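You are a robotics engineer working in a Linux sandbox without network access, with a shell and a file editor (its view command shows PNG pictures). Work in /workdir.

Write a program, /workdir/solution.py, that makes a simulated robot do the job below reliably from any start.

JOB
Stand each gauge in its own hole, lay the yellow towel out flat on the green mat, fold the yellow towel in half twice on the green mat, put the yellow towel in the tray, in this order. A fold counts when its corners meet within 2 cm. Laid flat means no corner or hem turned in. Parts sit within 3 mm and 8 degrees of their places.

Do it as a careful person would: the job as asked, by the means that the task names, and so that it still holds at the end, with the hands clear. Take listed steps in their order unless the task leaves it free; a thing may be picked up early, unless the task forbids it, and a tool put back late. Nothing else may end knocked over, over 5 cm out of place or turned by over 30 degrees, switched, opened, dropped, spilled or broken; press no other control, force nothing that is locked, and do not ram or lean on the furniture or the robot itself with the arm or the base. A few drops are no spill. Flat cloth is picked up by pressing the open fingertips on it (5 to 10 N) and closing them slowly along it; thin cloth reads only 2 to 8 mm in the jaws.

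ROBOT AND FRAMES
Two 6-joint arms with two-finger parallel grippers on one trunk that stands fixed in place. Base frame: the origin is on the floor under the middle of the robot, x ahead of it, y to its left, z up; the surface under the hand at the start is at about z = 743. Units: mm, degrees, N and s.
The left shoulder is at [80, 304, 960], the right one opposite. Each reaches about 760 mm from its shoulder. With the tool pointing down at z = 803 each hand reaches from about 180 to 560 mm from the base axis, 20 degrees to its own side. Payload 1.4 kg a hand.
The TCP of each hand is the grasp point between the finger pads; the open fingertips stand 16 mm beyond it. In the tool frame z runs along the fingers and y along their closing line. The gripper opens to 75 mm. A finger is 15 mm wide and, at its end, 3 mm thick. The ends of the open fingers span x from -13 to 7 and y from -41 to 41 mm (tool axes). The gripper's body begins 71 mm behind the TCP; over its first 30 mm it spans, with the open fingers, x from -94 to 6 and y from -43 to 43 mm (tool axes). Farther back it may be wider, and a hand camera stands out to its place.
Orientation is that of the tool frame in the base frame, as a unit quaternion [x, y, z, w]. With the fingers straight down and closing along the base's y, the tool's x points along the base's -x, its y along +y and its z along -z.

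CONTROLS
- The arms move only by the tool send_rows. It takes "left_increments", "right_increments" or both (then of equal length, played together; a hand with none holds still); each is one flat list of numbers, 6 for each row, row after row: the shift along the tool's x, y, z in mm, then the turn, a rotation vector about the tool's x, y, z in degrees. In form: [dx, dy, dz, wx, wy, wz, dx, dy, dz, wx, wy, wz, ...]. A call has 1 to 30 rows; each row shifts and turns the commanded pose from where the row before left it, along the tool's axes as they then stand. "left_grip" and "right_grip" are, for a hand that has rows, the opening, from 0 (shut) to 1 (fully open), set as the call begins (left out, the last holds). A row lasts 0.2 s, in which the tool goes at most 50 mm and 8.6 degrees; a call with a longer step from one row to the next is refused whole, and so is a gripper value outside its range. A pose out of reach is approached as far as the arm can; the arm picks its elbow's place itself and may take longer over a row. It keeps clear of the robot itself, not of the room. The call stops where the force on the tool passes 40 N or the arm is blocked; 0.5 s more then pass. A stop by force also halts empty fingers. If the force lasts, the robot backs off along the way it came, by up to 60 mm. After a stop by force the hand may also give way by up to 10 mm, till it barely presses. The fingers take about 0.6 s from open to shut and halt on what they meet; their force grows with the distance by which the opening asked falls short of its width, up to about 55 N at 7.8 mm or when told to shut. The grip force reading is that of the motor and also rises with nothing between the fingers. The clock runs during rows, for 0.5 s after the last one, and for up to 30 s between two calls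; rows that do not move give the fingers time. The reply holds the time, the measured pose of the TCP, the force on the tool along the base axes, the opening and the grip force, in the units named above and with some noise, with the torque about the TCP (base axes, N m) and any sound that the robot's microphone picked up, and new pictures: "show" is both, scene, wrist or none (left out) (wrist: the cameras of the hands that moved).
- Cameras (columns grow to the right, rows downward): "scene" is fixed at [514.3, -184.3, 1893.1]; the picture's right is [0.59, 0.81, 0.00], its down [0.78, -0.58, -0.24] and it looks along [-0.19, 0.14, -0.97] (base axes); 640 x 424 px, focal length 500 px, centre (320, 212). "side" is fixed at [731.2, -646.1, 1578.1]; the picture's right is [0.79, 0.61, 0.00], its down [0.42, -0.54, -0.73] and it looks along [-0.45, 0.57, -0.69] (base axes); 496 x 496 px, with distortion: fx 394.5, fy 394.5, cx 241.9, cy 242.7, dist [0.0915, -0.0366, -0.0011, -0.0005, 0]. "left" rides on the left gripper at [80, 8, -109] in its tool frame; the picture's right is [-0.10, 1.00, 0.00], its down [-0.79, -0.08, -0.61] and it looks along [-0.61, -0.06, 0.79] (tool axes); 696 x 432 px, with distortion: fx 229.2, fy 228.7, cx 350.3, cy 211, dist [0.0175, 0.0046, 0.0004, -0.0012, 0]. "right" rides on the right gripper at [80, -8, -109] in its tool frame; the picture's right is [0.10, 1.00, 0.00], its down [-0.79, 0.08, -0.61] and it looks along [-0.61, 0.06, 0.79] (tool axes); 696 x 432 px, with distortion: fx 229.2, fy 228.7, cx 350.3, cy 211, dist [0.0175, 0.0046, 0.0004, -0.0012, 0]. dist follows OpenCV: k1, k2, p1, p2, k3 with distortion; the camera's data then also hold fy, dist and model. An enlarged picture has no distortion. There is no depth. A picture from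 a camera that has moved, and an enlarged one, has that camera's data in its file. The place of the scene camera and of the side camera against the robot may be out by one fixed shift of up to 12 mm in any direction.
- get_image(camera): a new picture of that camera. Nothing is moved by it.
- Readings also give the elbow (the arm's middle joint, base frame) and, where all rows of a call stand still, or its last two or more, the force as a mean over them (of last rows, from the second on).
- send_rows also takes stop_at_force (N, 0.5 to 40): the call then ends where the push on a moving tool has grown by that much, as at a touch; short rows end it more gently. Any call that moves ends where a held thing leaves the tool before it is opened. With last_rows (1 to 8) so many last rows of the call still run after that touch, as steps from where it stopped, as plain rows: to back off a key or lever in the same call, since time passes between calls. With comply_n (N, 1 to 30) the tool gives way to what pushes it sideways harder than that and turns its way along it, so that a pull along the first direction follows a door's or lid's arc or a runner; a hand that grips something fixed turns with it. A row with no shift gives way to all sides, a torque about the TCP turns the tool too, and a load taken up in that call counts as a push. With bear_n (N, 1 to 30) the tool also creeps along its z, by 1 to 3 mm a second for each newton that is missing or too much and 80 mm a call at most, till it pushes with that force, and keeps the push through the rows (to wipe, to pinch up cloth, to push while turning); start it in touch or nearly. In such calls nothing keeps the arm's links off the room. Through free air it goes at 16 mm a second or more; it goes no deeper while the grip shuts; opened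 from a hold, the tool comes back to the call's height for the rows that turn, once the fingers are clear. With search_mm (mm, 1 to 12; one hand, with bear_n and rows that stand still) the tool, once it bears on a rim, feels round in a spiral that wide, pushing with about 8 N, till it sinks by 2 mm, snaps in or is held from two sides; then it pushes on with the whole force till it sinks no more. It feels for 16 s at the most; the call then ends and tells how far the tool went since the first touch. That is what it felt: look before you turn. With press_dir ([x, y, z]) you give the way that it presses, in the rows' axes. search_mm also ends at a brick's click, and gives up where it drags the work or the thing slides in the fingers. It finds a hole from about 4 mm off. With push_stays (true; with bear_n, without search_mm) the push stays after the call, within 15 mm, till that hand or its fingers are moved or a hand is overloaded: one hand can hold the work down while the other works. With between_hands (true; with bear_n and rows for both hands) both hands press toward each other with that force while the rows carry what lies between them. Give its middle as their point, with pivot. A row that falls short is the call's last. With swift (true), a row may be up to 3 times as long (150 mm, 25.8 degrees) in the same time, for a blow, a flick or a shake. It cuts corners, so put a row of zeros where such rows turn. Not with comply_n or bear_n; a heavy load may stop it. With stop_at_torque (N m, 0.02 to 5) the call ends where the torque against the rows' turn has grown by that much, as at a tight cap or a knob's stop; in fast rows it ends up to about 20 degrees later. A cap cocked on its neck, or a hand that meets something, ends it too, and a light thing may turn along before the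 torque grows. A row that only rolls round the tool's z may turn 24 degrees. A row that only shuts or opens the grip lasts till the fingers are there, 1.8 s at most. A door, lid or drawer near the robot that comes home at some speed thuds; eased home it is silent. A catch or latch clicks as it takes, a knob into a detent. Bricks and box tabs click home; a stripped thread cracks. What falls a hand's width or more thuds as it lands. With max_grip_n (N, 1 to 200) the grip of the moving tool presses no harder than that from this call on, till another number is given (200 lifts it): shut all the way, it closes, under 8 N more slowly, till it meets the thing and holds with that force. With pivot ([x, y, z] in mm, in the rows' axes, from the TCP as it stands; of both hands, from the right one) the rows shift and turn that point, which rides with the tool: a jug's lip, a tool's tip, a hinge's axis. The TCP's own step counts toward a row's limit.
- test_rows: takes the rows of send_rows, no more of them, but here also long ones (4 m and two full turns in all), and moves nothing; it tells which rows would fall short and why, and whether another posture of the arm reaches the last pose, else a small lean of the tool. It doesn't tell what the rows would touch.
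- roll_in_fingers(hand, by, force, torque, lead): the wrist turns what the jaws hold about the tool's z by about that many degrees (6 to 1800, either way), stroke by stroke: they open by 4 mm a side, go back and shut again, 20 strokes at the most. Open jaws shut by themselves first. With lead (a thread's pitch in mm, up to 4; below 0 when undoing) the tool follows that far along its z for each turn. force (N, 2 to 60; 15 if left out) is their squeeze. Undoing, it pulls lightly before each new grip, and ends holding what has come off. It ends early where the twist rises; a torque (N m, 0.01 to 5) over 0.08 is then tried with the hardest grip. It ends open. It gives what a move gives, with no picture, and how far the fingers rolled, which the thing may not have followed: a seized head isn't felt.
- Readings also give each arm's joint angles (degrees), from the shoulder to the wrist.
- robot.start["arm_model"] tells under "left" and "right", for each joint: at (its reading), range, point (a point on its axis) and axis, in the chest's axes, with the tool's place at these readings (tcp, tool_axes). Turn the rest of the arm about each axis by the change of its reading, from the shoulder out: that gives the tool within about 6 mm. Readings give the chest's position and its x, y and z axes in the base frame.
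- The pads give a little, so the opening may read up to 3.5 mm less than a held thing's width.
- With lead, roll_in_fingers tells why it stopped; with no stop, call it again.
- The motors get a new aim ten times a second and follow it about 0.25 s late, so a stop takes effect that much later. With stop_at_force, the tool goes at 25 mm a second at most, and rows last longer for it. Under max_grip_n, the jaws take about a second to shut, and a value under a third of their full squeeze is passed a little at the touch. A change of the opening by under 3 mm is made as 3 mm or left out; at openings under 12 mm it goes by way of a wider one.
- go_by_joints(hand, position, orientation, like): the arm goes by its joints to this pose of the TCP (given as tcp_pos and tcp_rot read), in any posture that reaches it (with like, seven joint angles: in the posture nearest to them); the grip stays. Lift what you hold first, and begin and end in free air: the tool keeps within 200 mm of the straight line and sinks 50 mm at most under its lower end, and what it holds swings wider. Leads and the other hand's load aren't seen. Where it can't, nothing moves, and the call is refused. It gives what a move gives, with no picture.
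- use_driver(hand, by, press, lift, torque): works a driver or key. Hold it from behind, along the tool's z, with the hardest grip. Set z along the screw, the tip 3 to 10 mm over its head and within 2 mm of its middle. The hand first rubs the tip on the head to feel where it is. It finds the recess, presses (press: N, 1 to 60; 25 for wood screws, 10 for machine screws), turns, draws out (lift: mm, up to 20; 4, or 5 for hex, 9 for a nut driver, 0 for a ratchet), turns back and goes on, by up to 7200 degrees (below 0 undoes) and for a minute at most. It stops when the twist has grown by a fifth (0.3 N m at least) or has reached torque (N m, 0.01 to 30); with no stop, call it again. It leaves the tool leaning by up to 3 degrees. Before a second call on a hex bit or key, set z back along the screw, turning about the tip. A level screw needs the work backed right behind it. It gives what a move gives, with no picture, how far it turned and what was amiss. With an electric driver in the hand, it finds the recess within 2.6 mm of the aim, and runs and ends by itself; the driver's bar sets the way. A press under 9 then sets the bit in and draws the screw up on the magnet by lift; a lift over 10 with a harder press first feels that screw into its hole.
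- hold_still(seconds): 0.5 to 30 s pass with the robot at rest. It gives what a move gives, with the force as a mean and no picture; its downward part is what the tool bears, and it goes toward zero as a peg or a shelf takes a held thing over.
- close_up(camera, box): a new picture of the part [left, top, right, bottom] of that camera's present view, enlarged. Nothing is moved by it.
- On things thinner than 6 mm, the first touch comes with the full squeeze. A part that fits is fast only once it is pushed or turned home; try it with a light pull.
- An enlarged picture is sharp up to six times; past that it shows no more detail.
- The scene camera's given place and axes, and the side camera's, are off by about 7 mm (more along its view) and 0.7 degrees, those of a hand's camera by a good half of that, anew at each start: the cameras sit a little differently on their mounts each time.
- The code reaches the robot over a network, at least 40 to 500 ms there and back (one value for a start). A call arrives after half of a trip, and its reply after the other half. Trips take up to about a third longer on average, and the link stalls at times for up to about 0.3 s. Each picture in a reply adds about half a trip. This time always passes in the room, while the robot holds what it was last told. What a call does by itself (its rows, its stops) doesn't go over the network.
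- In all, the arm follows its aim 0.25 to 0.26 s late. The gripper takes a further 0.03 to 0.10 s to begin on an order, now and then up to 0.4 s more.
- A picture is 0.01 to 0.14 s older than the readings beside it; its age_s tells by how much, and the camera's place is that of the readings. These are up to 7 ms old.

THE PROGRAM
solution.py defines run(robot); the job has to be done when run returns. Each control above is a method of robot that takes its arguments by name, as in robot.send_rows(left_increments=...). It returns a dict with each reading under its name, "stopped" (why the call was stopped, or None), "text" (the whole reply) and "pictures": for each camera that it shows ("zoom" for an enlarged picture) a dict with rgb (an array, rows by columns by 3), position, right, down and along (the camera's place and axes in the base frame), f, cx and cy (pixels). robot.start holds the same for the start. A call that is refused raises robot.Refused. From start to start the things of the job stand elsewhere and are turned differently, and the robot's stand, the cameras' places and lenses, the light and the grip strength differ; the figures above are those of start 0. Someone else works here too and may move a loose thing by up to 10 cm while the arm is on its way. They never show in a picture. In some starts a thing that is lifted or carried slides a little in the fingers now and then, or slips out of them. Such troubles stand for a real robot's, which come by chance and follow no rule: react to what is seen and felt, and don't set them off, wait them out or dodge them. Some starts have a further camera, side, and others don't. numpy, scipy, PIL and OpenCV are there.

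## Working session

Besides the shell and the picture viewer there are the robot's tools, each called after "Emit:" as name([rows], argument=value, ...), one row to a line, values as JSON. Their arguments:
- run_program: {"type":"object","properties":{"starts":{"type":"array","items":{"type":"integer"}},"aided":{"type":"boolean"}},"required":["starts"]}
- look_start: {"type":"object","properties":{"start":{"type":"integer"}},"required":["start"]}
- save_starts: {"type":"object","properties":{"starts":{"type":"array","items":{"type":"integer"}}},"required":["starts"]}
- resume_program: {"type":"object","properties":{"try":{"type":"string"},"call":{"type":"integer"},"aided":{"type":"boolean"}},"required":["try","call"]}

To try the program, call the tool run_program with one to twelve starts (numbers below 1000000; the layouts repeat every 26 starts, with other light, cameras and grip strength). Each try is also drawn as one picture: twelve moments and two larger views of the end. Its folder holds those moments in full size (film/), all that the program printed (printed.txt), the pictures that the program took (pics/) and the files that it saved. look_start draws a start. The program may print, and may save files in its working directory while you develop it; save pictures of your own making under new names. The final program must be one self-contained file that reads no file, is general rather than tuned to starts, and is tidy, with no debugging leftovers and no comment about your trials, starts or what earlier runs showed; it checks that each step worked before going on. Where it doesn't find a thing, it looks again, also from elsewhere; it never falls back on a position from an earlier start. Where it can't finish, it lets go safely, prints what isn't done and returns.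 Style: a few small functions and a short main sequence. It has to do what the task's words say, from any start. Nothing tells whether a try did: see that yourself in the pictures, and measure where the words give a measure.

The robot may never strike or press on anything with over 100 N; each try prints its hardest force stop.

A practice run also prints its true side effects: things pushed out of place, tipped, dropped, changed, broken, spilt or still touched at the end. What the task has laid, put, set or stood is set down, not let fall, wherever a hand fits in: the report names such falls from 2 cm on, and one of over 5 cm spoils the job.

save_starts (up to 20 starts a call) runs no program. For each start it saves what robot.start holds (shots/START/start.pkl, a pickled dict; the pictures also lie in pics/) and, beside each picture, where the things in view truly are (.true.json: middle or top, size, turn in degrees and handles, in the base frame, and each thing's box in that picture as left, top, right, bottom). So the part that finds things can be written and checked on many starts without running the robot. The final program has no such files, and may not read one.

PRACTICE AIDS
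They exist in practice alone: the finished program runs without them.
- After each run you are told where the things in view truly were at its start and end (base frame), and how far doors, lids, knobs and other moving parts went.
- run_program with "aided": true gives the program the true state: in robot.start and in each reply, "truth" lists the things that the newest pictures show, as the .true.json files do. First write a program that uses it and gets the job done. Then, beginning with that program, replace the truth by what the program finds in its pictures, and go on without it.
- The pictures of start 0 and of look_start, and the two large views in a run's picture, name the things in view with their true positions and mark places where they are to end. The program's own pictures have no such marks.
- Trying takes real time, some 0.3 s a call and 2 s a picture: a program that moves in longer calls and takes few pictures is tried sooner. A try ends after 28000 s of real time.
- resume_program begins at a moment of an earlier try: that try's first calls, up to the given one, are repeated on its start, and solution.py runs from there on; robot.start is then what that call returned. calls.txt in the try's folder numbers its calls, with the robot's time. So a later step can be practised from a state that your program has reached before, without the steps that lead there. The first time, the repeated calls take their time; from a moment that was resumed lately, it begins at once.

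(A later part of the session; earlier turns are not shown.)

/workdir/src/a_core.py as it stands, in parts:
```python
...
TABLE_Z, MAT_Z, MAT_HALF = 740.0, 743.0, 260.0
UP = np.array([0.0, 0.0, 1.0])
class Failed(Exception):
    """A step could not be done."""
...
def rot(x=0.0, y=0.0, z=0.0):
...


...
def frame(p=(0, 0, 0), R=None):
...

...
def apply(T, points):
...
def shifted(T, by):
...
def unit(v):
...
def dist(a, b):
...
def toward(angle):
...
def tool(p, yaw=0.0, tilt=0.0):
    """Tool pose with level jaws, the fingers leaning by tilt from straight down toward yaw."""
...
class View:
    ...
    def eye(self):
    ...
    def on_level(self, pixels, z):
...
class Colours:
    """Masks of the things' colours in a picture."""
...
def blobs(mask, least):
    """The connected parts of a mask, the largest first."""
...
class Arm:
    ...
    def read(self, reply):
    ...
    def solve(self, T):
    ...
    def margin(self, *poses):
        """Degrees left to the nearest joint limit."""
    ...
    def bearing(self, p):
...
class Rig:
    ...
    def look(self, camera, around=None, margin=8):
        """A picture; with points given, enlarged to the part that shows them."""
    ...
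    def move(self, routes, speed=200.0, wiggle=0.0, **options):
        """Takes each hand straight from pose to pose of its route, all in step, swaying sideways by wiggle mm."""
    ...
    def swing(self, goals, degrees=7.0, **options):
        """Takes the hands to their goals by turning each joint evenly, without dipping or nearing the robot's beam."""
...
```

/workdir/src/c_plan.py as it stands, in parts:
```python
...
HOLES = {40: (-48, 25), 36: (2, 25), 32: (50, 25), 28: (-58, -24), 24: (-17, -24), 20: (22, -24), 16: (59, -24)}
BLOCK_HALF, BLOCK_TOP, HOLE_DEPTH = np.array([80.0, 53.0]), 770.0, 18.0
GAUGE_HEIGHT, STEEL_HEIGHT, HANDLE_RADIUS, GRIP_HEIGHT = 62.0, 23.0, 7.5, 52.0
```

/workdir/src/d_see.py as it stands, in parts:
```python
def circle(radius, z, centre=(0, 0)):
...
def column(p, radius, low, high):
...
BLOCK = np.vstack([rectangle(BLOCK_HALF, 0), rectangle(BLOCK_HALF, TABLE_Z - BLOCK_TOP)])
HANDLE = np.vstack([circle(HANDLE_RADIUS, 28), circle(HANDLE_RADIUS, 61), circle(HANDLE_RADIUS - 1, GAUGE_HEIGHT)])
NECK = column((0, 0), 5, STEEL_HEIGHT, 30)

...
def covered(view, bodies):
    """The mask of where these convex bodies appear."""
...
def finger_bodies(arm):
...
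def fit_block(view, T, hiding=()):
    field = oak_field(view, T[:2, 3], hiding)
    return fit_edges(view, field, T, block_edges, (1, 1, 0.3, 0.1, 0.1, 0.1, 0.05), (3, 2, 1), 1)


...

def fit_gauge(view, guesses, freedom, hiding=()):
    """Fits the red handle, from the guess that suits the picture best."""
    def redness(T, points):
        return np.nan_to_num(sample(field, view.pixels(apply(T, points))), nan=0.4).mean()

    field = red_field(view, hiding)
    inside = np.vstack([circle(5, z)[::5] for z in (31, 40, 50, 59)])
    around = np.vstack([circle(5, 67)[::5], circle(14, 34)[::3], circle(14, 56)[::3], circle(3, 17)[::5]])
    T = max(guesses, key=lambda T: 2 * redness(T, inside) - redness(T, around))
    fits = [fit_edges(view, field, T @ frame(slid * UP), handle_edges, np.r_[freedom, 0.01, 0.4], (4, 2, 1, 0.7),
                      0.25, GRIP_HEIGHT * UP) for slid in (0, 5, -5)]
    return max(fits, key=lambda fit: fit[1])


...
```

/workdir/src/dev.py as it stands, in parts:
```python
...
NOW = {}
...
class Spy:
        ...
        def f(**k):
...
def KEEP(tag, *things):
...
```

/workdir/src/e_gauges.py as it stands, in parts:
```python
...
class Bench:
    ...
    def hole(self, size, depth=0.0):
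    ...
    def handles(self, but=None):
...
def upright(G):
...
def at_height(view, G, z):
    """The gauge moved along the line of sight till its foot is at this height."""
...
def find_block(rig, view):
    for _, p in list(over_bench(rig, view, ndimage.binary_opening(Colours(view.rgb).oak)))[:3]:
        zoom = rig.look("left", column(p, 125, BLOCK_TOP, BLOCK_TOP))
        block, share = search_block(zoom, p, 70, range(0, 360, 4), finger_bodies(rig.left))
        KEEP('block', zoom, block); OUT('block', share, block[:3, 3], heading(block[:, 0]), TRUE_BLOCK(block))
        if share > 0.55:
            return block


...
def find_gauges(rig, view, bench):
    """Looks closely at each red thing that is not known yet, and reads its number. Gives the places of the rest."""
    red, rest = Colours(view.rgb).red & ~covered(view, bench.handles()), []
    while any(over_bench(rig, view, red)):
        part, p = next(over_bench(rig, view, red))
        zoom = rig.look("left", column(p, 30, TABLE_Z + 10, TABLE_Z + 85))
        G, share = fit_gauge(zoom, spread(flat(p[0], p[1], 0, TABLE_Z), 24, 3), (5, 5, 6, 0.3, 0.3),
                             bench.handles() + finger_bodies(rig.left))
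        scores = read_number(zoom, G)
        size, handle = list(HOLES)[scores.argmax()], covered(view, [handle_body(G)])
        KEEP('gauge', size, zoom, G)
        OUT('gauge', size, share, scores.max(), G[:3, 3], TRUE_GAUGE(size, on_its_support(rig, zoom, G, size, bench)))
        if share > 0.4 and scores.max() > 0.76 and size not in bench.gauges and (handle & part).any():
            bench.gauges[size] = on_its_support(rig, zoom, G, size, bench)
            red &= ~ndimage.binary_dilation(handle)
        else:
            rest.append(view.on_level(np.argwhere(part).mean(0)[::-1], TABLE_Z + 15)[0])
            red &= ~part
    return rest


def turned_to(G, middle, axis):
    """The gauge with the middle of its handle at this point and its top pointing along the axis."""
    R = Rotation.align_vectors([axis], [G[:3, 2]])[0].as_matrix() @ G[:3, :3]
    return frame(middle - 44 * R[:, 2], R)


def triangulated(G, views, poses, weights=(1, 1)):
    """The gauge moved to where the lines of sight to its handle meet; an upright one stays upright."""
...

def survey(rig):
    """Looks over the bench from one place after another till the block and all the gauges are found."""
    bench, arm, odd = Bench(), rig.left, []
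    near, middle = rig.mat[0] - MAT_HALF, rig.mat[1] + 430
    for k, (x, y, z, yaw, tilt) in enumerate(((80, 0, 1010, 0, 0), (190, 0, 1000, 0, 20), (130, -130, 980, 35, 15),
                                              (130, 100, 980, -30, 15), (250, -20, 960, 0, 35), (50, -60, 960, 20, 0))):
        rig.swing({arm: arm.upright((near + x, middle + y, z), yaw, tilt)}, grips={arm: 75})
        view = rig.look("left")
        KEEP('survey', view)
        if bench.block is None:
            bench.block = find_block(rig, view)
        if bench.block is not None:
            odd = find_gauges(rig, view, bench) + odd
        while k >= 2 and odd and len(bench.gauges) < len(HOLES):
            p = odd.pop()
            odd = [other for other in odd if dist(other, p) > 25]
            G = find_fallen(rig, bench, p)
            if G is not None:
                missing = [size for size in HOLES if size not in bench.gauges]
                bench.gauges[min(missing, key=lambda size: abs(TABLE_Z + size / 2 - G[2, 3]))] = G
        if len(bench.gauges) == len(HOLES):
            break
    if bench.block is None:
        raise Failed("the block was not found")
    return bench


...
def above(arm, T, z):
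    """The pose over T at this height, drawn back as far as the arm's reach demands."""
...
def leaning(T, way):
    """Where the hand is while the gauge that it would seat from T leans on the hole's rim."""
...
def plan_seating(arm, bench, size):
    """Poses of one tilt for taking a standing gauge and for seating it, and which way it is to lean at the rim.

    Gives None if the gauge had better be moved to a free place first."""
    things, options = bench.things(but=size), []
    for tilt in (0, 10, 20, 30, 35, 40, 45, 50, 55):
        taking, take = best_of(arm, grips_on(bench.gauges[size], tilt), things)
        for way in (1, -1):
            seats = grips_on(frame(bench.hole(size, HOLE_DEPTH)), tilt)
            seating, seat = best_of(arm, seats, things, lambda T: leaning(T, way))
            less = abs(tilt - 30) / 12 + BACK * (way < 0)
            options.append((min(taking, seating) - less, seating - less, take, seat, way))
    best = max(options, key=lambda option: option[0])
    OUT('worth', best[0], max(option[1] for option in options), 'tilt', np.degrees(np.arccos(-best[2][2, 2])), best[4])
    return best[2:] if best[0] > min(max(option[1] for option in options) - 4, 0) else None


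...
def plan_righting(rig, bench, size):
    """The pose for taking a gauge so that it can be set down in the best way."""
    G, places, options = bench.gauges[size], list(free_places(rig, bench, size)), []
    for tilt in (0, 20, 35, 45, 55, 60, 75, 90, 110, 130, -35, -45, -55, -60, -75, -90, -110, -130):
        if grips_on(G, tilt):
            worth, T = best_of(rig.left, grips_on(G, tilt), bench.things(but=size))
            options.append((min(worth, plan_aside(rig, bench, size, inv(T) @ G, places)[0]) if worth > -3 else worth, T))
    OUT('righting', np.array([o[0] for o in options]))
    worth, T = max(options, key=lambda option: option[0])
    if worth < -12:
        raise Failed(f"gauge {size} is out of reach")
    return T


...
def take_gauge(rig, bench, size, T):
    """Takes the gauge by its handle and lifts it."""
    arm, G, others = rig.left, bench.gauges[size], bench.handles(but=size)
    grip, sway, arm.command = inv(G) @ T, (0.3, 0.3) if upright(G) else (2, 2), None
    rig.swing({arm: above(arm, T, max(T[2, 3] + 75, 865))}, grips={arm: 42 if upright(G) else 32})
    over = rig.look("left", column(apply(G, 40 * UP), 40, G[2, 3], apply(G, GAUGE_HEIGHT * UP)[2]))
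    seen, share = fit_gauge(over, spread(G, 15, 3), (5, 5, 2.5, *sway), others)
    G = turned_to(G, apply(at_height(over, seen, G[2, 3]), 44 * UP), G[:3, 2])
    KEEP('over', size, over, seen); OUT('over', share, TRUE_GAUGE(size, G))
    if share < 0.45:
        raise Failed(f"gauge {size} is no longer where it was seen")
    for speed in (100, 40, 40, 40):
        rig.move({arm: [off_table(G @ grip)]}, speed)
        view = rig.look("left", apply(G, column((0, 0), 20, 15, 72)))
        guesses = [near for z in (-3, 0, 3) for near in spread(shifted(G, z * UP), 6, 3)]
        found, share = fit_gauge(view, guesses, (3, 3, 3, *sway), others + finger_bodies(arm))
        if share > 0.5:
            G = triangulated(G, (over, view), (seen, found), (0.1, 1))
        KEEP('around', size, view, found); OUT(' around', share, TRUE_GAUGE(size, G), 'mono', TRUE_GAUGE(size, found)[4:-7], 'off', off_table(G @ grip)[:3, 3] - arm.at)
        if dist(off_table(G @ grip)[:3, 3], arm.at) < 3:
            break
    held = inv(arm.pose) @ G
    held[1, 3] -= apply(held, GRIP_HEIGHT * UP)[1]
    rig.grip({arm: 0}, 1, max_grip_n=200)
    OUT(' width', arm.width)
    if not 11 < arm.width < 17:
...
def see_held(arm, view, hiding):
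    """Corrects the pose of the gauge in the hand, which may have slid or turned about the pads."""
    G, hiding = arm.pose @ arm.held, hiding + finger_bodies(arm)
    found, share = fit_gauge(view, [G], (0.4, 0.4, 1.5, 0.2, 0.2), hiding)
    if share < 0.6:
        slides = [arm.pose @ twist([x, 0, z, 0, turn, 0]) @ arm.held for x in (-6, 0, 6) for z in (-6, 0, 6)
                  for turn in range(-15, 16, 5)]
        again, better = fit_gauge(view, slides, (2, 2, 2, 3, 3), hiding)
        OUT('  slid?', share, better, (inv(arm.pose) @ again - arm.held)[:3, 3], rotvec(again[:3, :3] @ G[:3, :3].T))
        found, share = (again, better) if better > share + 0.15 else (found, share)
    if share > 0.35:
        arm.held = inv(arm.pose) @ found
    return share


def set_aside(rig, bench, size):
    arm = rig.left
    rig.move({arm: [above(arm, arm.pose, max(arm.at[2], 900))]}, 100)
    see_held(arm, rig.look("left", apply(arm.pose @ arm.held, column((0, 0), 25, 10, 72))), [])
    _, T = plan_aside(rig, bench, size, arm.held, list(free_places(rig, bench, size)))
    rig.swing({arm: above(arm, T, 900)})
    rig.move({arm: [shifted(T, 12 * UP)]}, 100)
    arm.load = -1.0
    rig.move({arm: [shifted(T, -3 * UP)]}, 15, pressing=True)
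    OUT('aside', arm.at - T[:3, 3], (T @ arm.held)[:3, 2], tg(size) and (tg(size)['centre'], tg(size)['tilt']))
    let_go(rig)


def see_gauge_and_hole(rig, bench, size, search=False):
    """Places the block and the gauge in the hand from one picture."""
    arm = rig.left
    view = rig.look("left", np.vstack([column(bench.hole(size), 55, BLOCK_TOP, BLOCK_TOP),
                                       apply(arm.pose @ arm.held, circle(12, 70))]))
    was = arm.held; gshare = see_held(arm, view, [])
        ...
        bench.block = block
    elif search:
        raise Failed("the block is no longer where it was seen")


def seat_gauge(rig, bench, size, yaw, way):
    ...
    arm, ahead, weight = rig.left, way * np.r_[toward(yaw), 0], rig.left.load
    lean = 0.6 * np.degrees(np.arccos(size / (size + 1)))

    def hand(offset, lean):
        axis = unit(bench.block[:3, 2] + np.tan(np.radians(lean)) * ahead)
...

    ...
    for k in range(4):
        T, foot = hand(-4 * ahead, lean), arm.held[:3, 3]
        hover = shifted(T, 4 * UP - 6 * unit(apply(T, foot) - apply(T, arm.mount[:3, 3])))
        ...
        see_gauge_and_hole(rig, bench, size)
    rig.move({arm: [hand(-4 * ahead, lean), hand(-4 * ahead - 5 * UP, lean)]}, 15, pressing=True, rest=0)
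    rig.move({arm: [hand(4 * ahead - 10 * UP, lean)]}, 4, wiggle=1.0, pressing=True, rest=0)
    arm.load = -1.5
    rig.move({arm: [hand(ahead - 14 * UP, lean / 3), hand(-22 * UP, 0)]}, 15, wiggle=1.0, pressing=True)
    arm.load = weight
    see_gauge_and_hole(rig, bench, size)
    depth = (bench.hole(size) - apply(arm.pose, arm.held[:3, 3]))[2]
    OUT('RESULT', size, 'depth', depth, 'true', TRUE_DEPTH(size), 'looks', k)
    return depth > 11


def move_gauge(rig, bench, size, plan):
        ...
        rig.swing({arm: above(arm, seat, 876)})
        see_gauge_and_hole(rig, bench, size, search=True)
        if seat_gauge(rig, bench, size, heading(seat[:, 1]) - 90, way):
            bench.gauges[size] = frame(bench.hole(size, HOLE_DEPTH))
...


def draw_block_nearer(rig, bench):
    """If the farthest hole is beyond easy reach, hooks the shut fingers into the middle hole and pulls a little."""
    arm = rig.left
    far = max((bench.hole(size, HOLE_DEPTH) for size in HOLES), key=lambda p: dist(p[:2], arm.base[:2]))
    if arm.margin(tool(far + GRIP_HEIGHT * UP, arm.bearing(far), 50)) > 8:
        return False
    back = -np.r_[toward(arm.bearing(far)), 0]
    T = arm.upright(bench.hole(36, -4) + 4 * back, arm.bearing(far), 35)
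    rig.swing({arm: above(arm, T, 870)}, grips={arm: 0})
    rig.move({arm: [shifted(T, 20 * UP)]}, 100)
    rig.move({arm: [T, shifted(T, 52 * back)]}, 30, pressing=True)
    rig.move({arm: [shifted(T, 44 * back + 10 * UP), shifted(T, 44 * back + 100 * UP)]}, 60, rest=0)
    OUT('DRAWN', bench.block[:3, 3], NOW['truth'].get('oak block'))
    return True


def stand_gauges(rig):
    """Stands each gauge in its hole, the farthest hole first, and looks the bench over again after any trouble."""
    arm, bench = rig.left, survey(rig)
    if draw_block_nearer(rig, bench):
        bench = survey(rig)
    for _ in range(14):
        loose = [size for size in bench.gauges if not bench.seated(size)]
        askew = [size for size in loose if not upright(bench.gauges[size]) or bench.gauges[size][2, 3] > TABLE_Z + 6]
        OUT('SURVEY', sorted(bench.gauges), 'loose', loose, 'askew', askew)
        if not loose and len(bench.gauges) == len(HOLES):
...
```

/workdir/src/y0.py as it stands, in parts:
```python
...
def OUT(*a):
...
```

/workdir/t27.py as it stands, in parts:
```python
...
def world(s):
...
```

```bash
cd /workdir; python3 - <<'E'
s=open('src/d_see.py').read()
s=s.replace('''HANDLE = np.vstack([circle(HANDLE_RADIUS, 28), circle(HANDLE_RADIUS, 61), circle(HANDLE_RADIUS - 1, GAUGE_HEIGHT)])
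NECK = column((0, 0), 5, STEEL_HEIGHT, 30)''','''HANDLE = np.vstack([circle(7.37, 28.1), circle(7.37, 61), circle(6.4, 61.9)])
NECK = column((0, 0), 4.9, STEEL_HEIGHT, 30)''')
s=s.replace("(1, 1, 0.3, 0.1, 0.1, 0.1, 0.05), (3, 2, 1), 1)","(5, 5, 1, 0.4, 0.4, 1, 0.05), (8, 5, 3, 1.5, 1), 1)")
s=s.replace('''def fit_gauge(view, guesses, freedom, hiding=()):''','''def fit_gauge(view, guesses, freedom, hiding=(), blur=0.03):''')
s=s.replace("np.r_[freedom, 0.01, 0.4]","np.r_[freedom, 0.01, blur]")
open('src/d_see.py','w').write(s)

s=open('src/e_gauges.py').read()
s=s.replace('''                             bench.handles() + finger_bodies(rig.left))
''','''                             bench.handles() + finger_bodies(rig.left), 0.4)
''')
a=s.index('def turned_to'); b=s.index('def survey')
s=s[:a]+'''def gauge_along(middle, axis):
    """The pose of a gauge, from the middle of its handle and the way its top points."""
    side = unit(np.cross(axis, UP))
    return frame(middle - 44 * axis, np.c_[np.cross(side, axis), side, axis])


def middle_from(views, poses, weights):
    """The middle of a handle from several views, each of which is least sure along its line of sight."""
    middles = [apply(G, 44 * UP) for G in poses]
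    sights = [unit(middle - view.eye) for view, middle in zip(views, middles)]
    sure = [weight * (np.eye(3) - 0.93 * np.outer(sight, sight)) for weight, sight in zip(weights, sights)]
    return np.linalg.solve(sum(sure), sum(A @ middle for A, middle in zip(sure, middles)))


def find_fallen(rig, bench, p):
    """The pose of a gauge that lies or leans near p, from two close views; None if there is no such gauge."""
    arm, views, fits = rig.left, [], []
    for side in (1, -1):
        over = p[:2] + np.array([0, side * 45]) @ rot(z=-arm.bearing(p))[:2, :2]
        over = arm.base[:2] + unit(over - arm.base[:2]) * np.clip(dist(over, arm.base[:2]) - 10, 230, 520)
        rig.swing({arm: arm.upright(np.r_[over, 900], arm.bearing(p))}, grips={arm: 75})
        view = rig.look("left", column(p, 65, TABLE_Z, BLOCK_TOP + 20))
        parts = blobs(Colours(view.rgb).red & ~covered(view, bench.handles()), 200)
        if not parts:
            return None
        middle = view.on_level(np.argwhere(parts[0]).mean(0)[::-1], p[2])[0]
        guesses = [[gauge_along(middle, np.r_[toward(a + b), 0]) for b in range(0, 60, 10)] for a in range(0, 360, 60)]
        views.append(view)
        fits.append(max((fit_gauge(view, some, (4, 4, 4, 10, 10), bench.handles()) for some in guesses), key=lambda fit: fit[1]))
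    for _ in range(2):
        poses = [G for G, _ in fits]
        G = gauge_along(middle_from(views, poses, (1, 1)), unit(sum(G[:3, 2] for G in poses)))
        fits = [fit_gauge(view, [G], (2, 2, 2, 2, 2), bench.handles()) for view in views]
    for view in views: KEEP('fallen', view, G)
    OUT('fallen', np.array([f[1] for f in fits]), apply(G, 31 * UP), G[:3, 2], [(t['centre'], t['tilt'], t['yaw']) for n, t in NOW['truth'].items() if t.get('tilt', 0) > 5])
    if min(share for _, share in fits) < 0.45 or upright(G):
        return None
    return gauge_along(apply(G, 44 * UP), unit(G[:3, 2] * [1, 1, 0.3])) if abs(G[2, 2]) < 0.35 else G


'''+s[b:]
s=s.replace('''    G = turned_to(G, apply(at_height(over, seen, G[2, 3]), 44 * UP), G[:3, 2])
''','''    G = shifted(G, apply(seen, 44 * UP) - apply(G, 44 * UP))
''')
s=s.replace("(5, 5, 2.5, *sway), others)","(6, 6, 4, *sway), others)")
s=s.replace("fit_gauge(view, guesses, (3, 3, 3, *sway), others + finger_bodies(arm))","fit_gauge(view, guesses, (5, 5, 5, *sway), others + finger_bodies(arm))")
s=s.replace("G = triangulated(G, (over, view), (seen, found), (0.1, 1))","G = shifted(G, middle_from((over, view), (seen, found), (0.05, 1)) - apply(G, 44 * UP))")
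s=s.replace("fit_gauge(view, [G], (0.4, 0.4, 1.5, 0.2, 0.2), hiding)","fit_gauge(view, [G], (0.7, 0.7, 1.5, 0.2, 0.2), hiding)")
s=s.replace("    if share > 0.35:\n        arm.held","    if share > 0.55:\n        arm.held")
s=s.replace("rig.move({arm: [shifted(T, -3 * UP)]}, 15, pressing=True)","rig.move({arm: [shifted(T, -5 * UP)]}, 15, pressing=True)")
s=s.replace('''    """Places the block and the gauge in the hand from one picture."""''','''    """Places the block and the gauge in the hand from one picture. Tells whether the block was made out."""''')
s=s.replace('''    elif search:
        raise Failed("the block is no longer where it was seen")
''','''    return share > 0.5
''')
s=s.replace('''        see_gauge_and_hole(rig, bench, size, search=True)
''','''        if not see_gauge_and_hole(rig, bench, size, search=True):
            raise Failed("the block is no longer where it was seen")
''')
s=s.replace('''    lean = 0.6 * np.degrees(np.arccos(size / (size + 1)))
''','''    lean = 0.6 * np.degrees(np.arccos(size / (size + 1)))
    start, end = (-6 * ahead, 4 * ahead) if way > 0 else (-2 * ahead, 11 * ahead)
''')
s=s.replace("T, foot = hand(-4 * ahead, lean), arm.held[:3, 3]","T, foot = hand(start, lean), arm.held[:3, 3]")
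s=s.replace("[hand(-4 * ahead, lean), hand(-4 * ahead - 5 * UP, lean)]","[hand(start, lean), hand(start - 5 * UP, lean)]")
s=s.replace("[hand(4 * ahead - 10 * UP, lean)]}, 4,","[hand(end - 10 * UP, lean)]}, 5,")
s=s.replace("[hand(ahead - 14 * UP, lean / 3), hand(-22 * UP, 0)]}, 15, wiggle=1.0, pressing=True)\n    arm.load = weight\n    see_gauge_and_hole(rig, bench, size)\n","[hand(end / 3 - 14 * UP, lean / 3), hand(-22 * UP, 0)]}, 15, wiggle=1.0, pressing=True)\n    arm.load = weight\n    seen = see_gauge_and_hole(rig, bench, size)\n")
s=s.replace("    return depth > 11\n","    return depth > (11 if seen else 15)\n")
a=s.index('def draw_block_nearer'); b=s.index('    for _ in range(14):')
s=s[:a]+'''def draw_block_nearer(rig, bench):
    """While the farthest hole is beyond easy reach, hooks the shut fingers into the middle hole and pulls a little."""
    arm, first = rig.left, bench.block[:3, 3]
    for _ in range(3):
        far = max((bench.hole(size, HOLE_DEPTH) for size in HOLES), key=lambda p: dist(p[:2], arm.base[:2]))
        left = 40 - dist(first, bench.block[:3, 3])
        if left < 6 or arm.margin(leaning(tool(far + GRIP_HEIGHT * UP, arm.bearing(far), 58), 1)) > 6:
            break
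        back = -np.r_[toward(arm.bearing(far)), 0]
        T = arm.upright(bench.hole(36, -2) + 8 * back, arm.bearing(far), 35)
        rig.swing({arm: above(arm, T, 860)}, grips={arm: 0})
        rig.move({arm: [shifted(T, 20 * UP)]}, 100)
        arm.load = -4.0
        rig.move({arm: [T, shifted(T, (left + 4) * back)]}, 30, pressing=True)
        arm.load = 0.0
        rig.move({arm: [shifted(T, left * back + z * UP) for z in (25, 90)]}, 60, rest=0)
        bench = survey(rig)
        OUT('DRAWN', first - bench.block[:3, 3])
    return bench


def stand_gauges(rig):
    """Stands each gauge in its hole, the farthest hole first, and looks the bench over again after any trouble."""
    arm, bench = rig.left, draw_block_nearer(rig, survey(rig))
'''+s[b:].replace('range(14)','range(ROUNDS)')
s=s.replace("(0, 10, 20, 30, 35, 40, 45, 50, 55):","(0, 10, 20, 30, 35, 40, 45, 50, 55, 58):")
s=s.replace("for tilt in (0, 20, 35, 45, 55, 60, 75, 90, 110, 130, -35, -45, -55, -60, -75, -90, -110, -130):","for tilt in (0, 20, 35, 45, 52, 60, 75, 90, 110, -35, -45, -52, -60, -75, -90, -110):")
open('src/e_gauges.py','w').write(s)
E
sed -i 's/^BACK = .*/BACK = 3; ROUNDS = 7/' src/y0.py
cat > t36.py <<'E'
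exec(open('t27.py').read().split('if __name__')[0])
rig,b=world(7); arm=rig.left
for size in (16,20,40):
  for r in (250,330,420,520,600):
    o=[]
    for a in range(0,360,30):
        p=np.r_[arm.base[:2]+r*toward(-15),740+(size/2 if size<40 else 9)]
        b.gauges={size:gauge_along(p,np.r_[toward(a-15),0])}
        try: T=plan_righting(rig,b,size); w=NOW['o'][1].max()
        except Exception as e: w=-99
        o.append('%3.0f'%w)
    print(size,r,*o,flush=True)
E
timeout 570 python3 t36.py
```

```text
16 250  -1  -1  -1   5   6   6  -1  -1   6   5  -1  -1
16 330  -1  -1  -1   5   6   6   7   6   6   5  -1  -1
16 420  -1  -1  -1   5   6   6   7   6   6   5  -1  -1
16 520  -1  -1  -1  -1   6   6   7   6   6  -1  -1  -1
16 600 -99 -99 -99 -99 -99   6   7   6 -99 -99 -99 -99
20 250  -1  -1  -1   5   6   6  -1  -1   6   5  -1  -1
20 330  -1  -1  -1   5   6   7   7   7   6   5  -1  -1
20 420  -1  -1  -1   5   6   7   7   7   6   5  -1  -1
20 520  -1  -1  -1  -1   6   7   7   7   6  -1  -1  -1
20 600 -99 -99 -99 -99  -6   7   7   7  -6 -99 -99 -99
40 250  -1  -1  -1   5   6   6  -1  -1   6   5  -1  -1
40 330  -1  -1  -1   5   6   7   7   7   6   5  -1  -1
40 420  -1  -1  -1   5   6   7   7   7   6   5  -1  -1
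40 520  -1  -1  -1  -1   6   7   7   7   6  -1  -1  -1
40 600 -99 -99 -99 -99 -99   7   7   7 -99 -99 -99 -99
```

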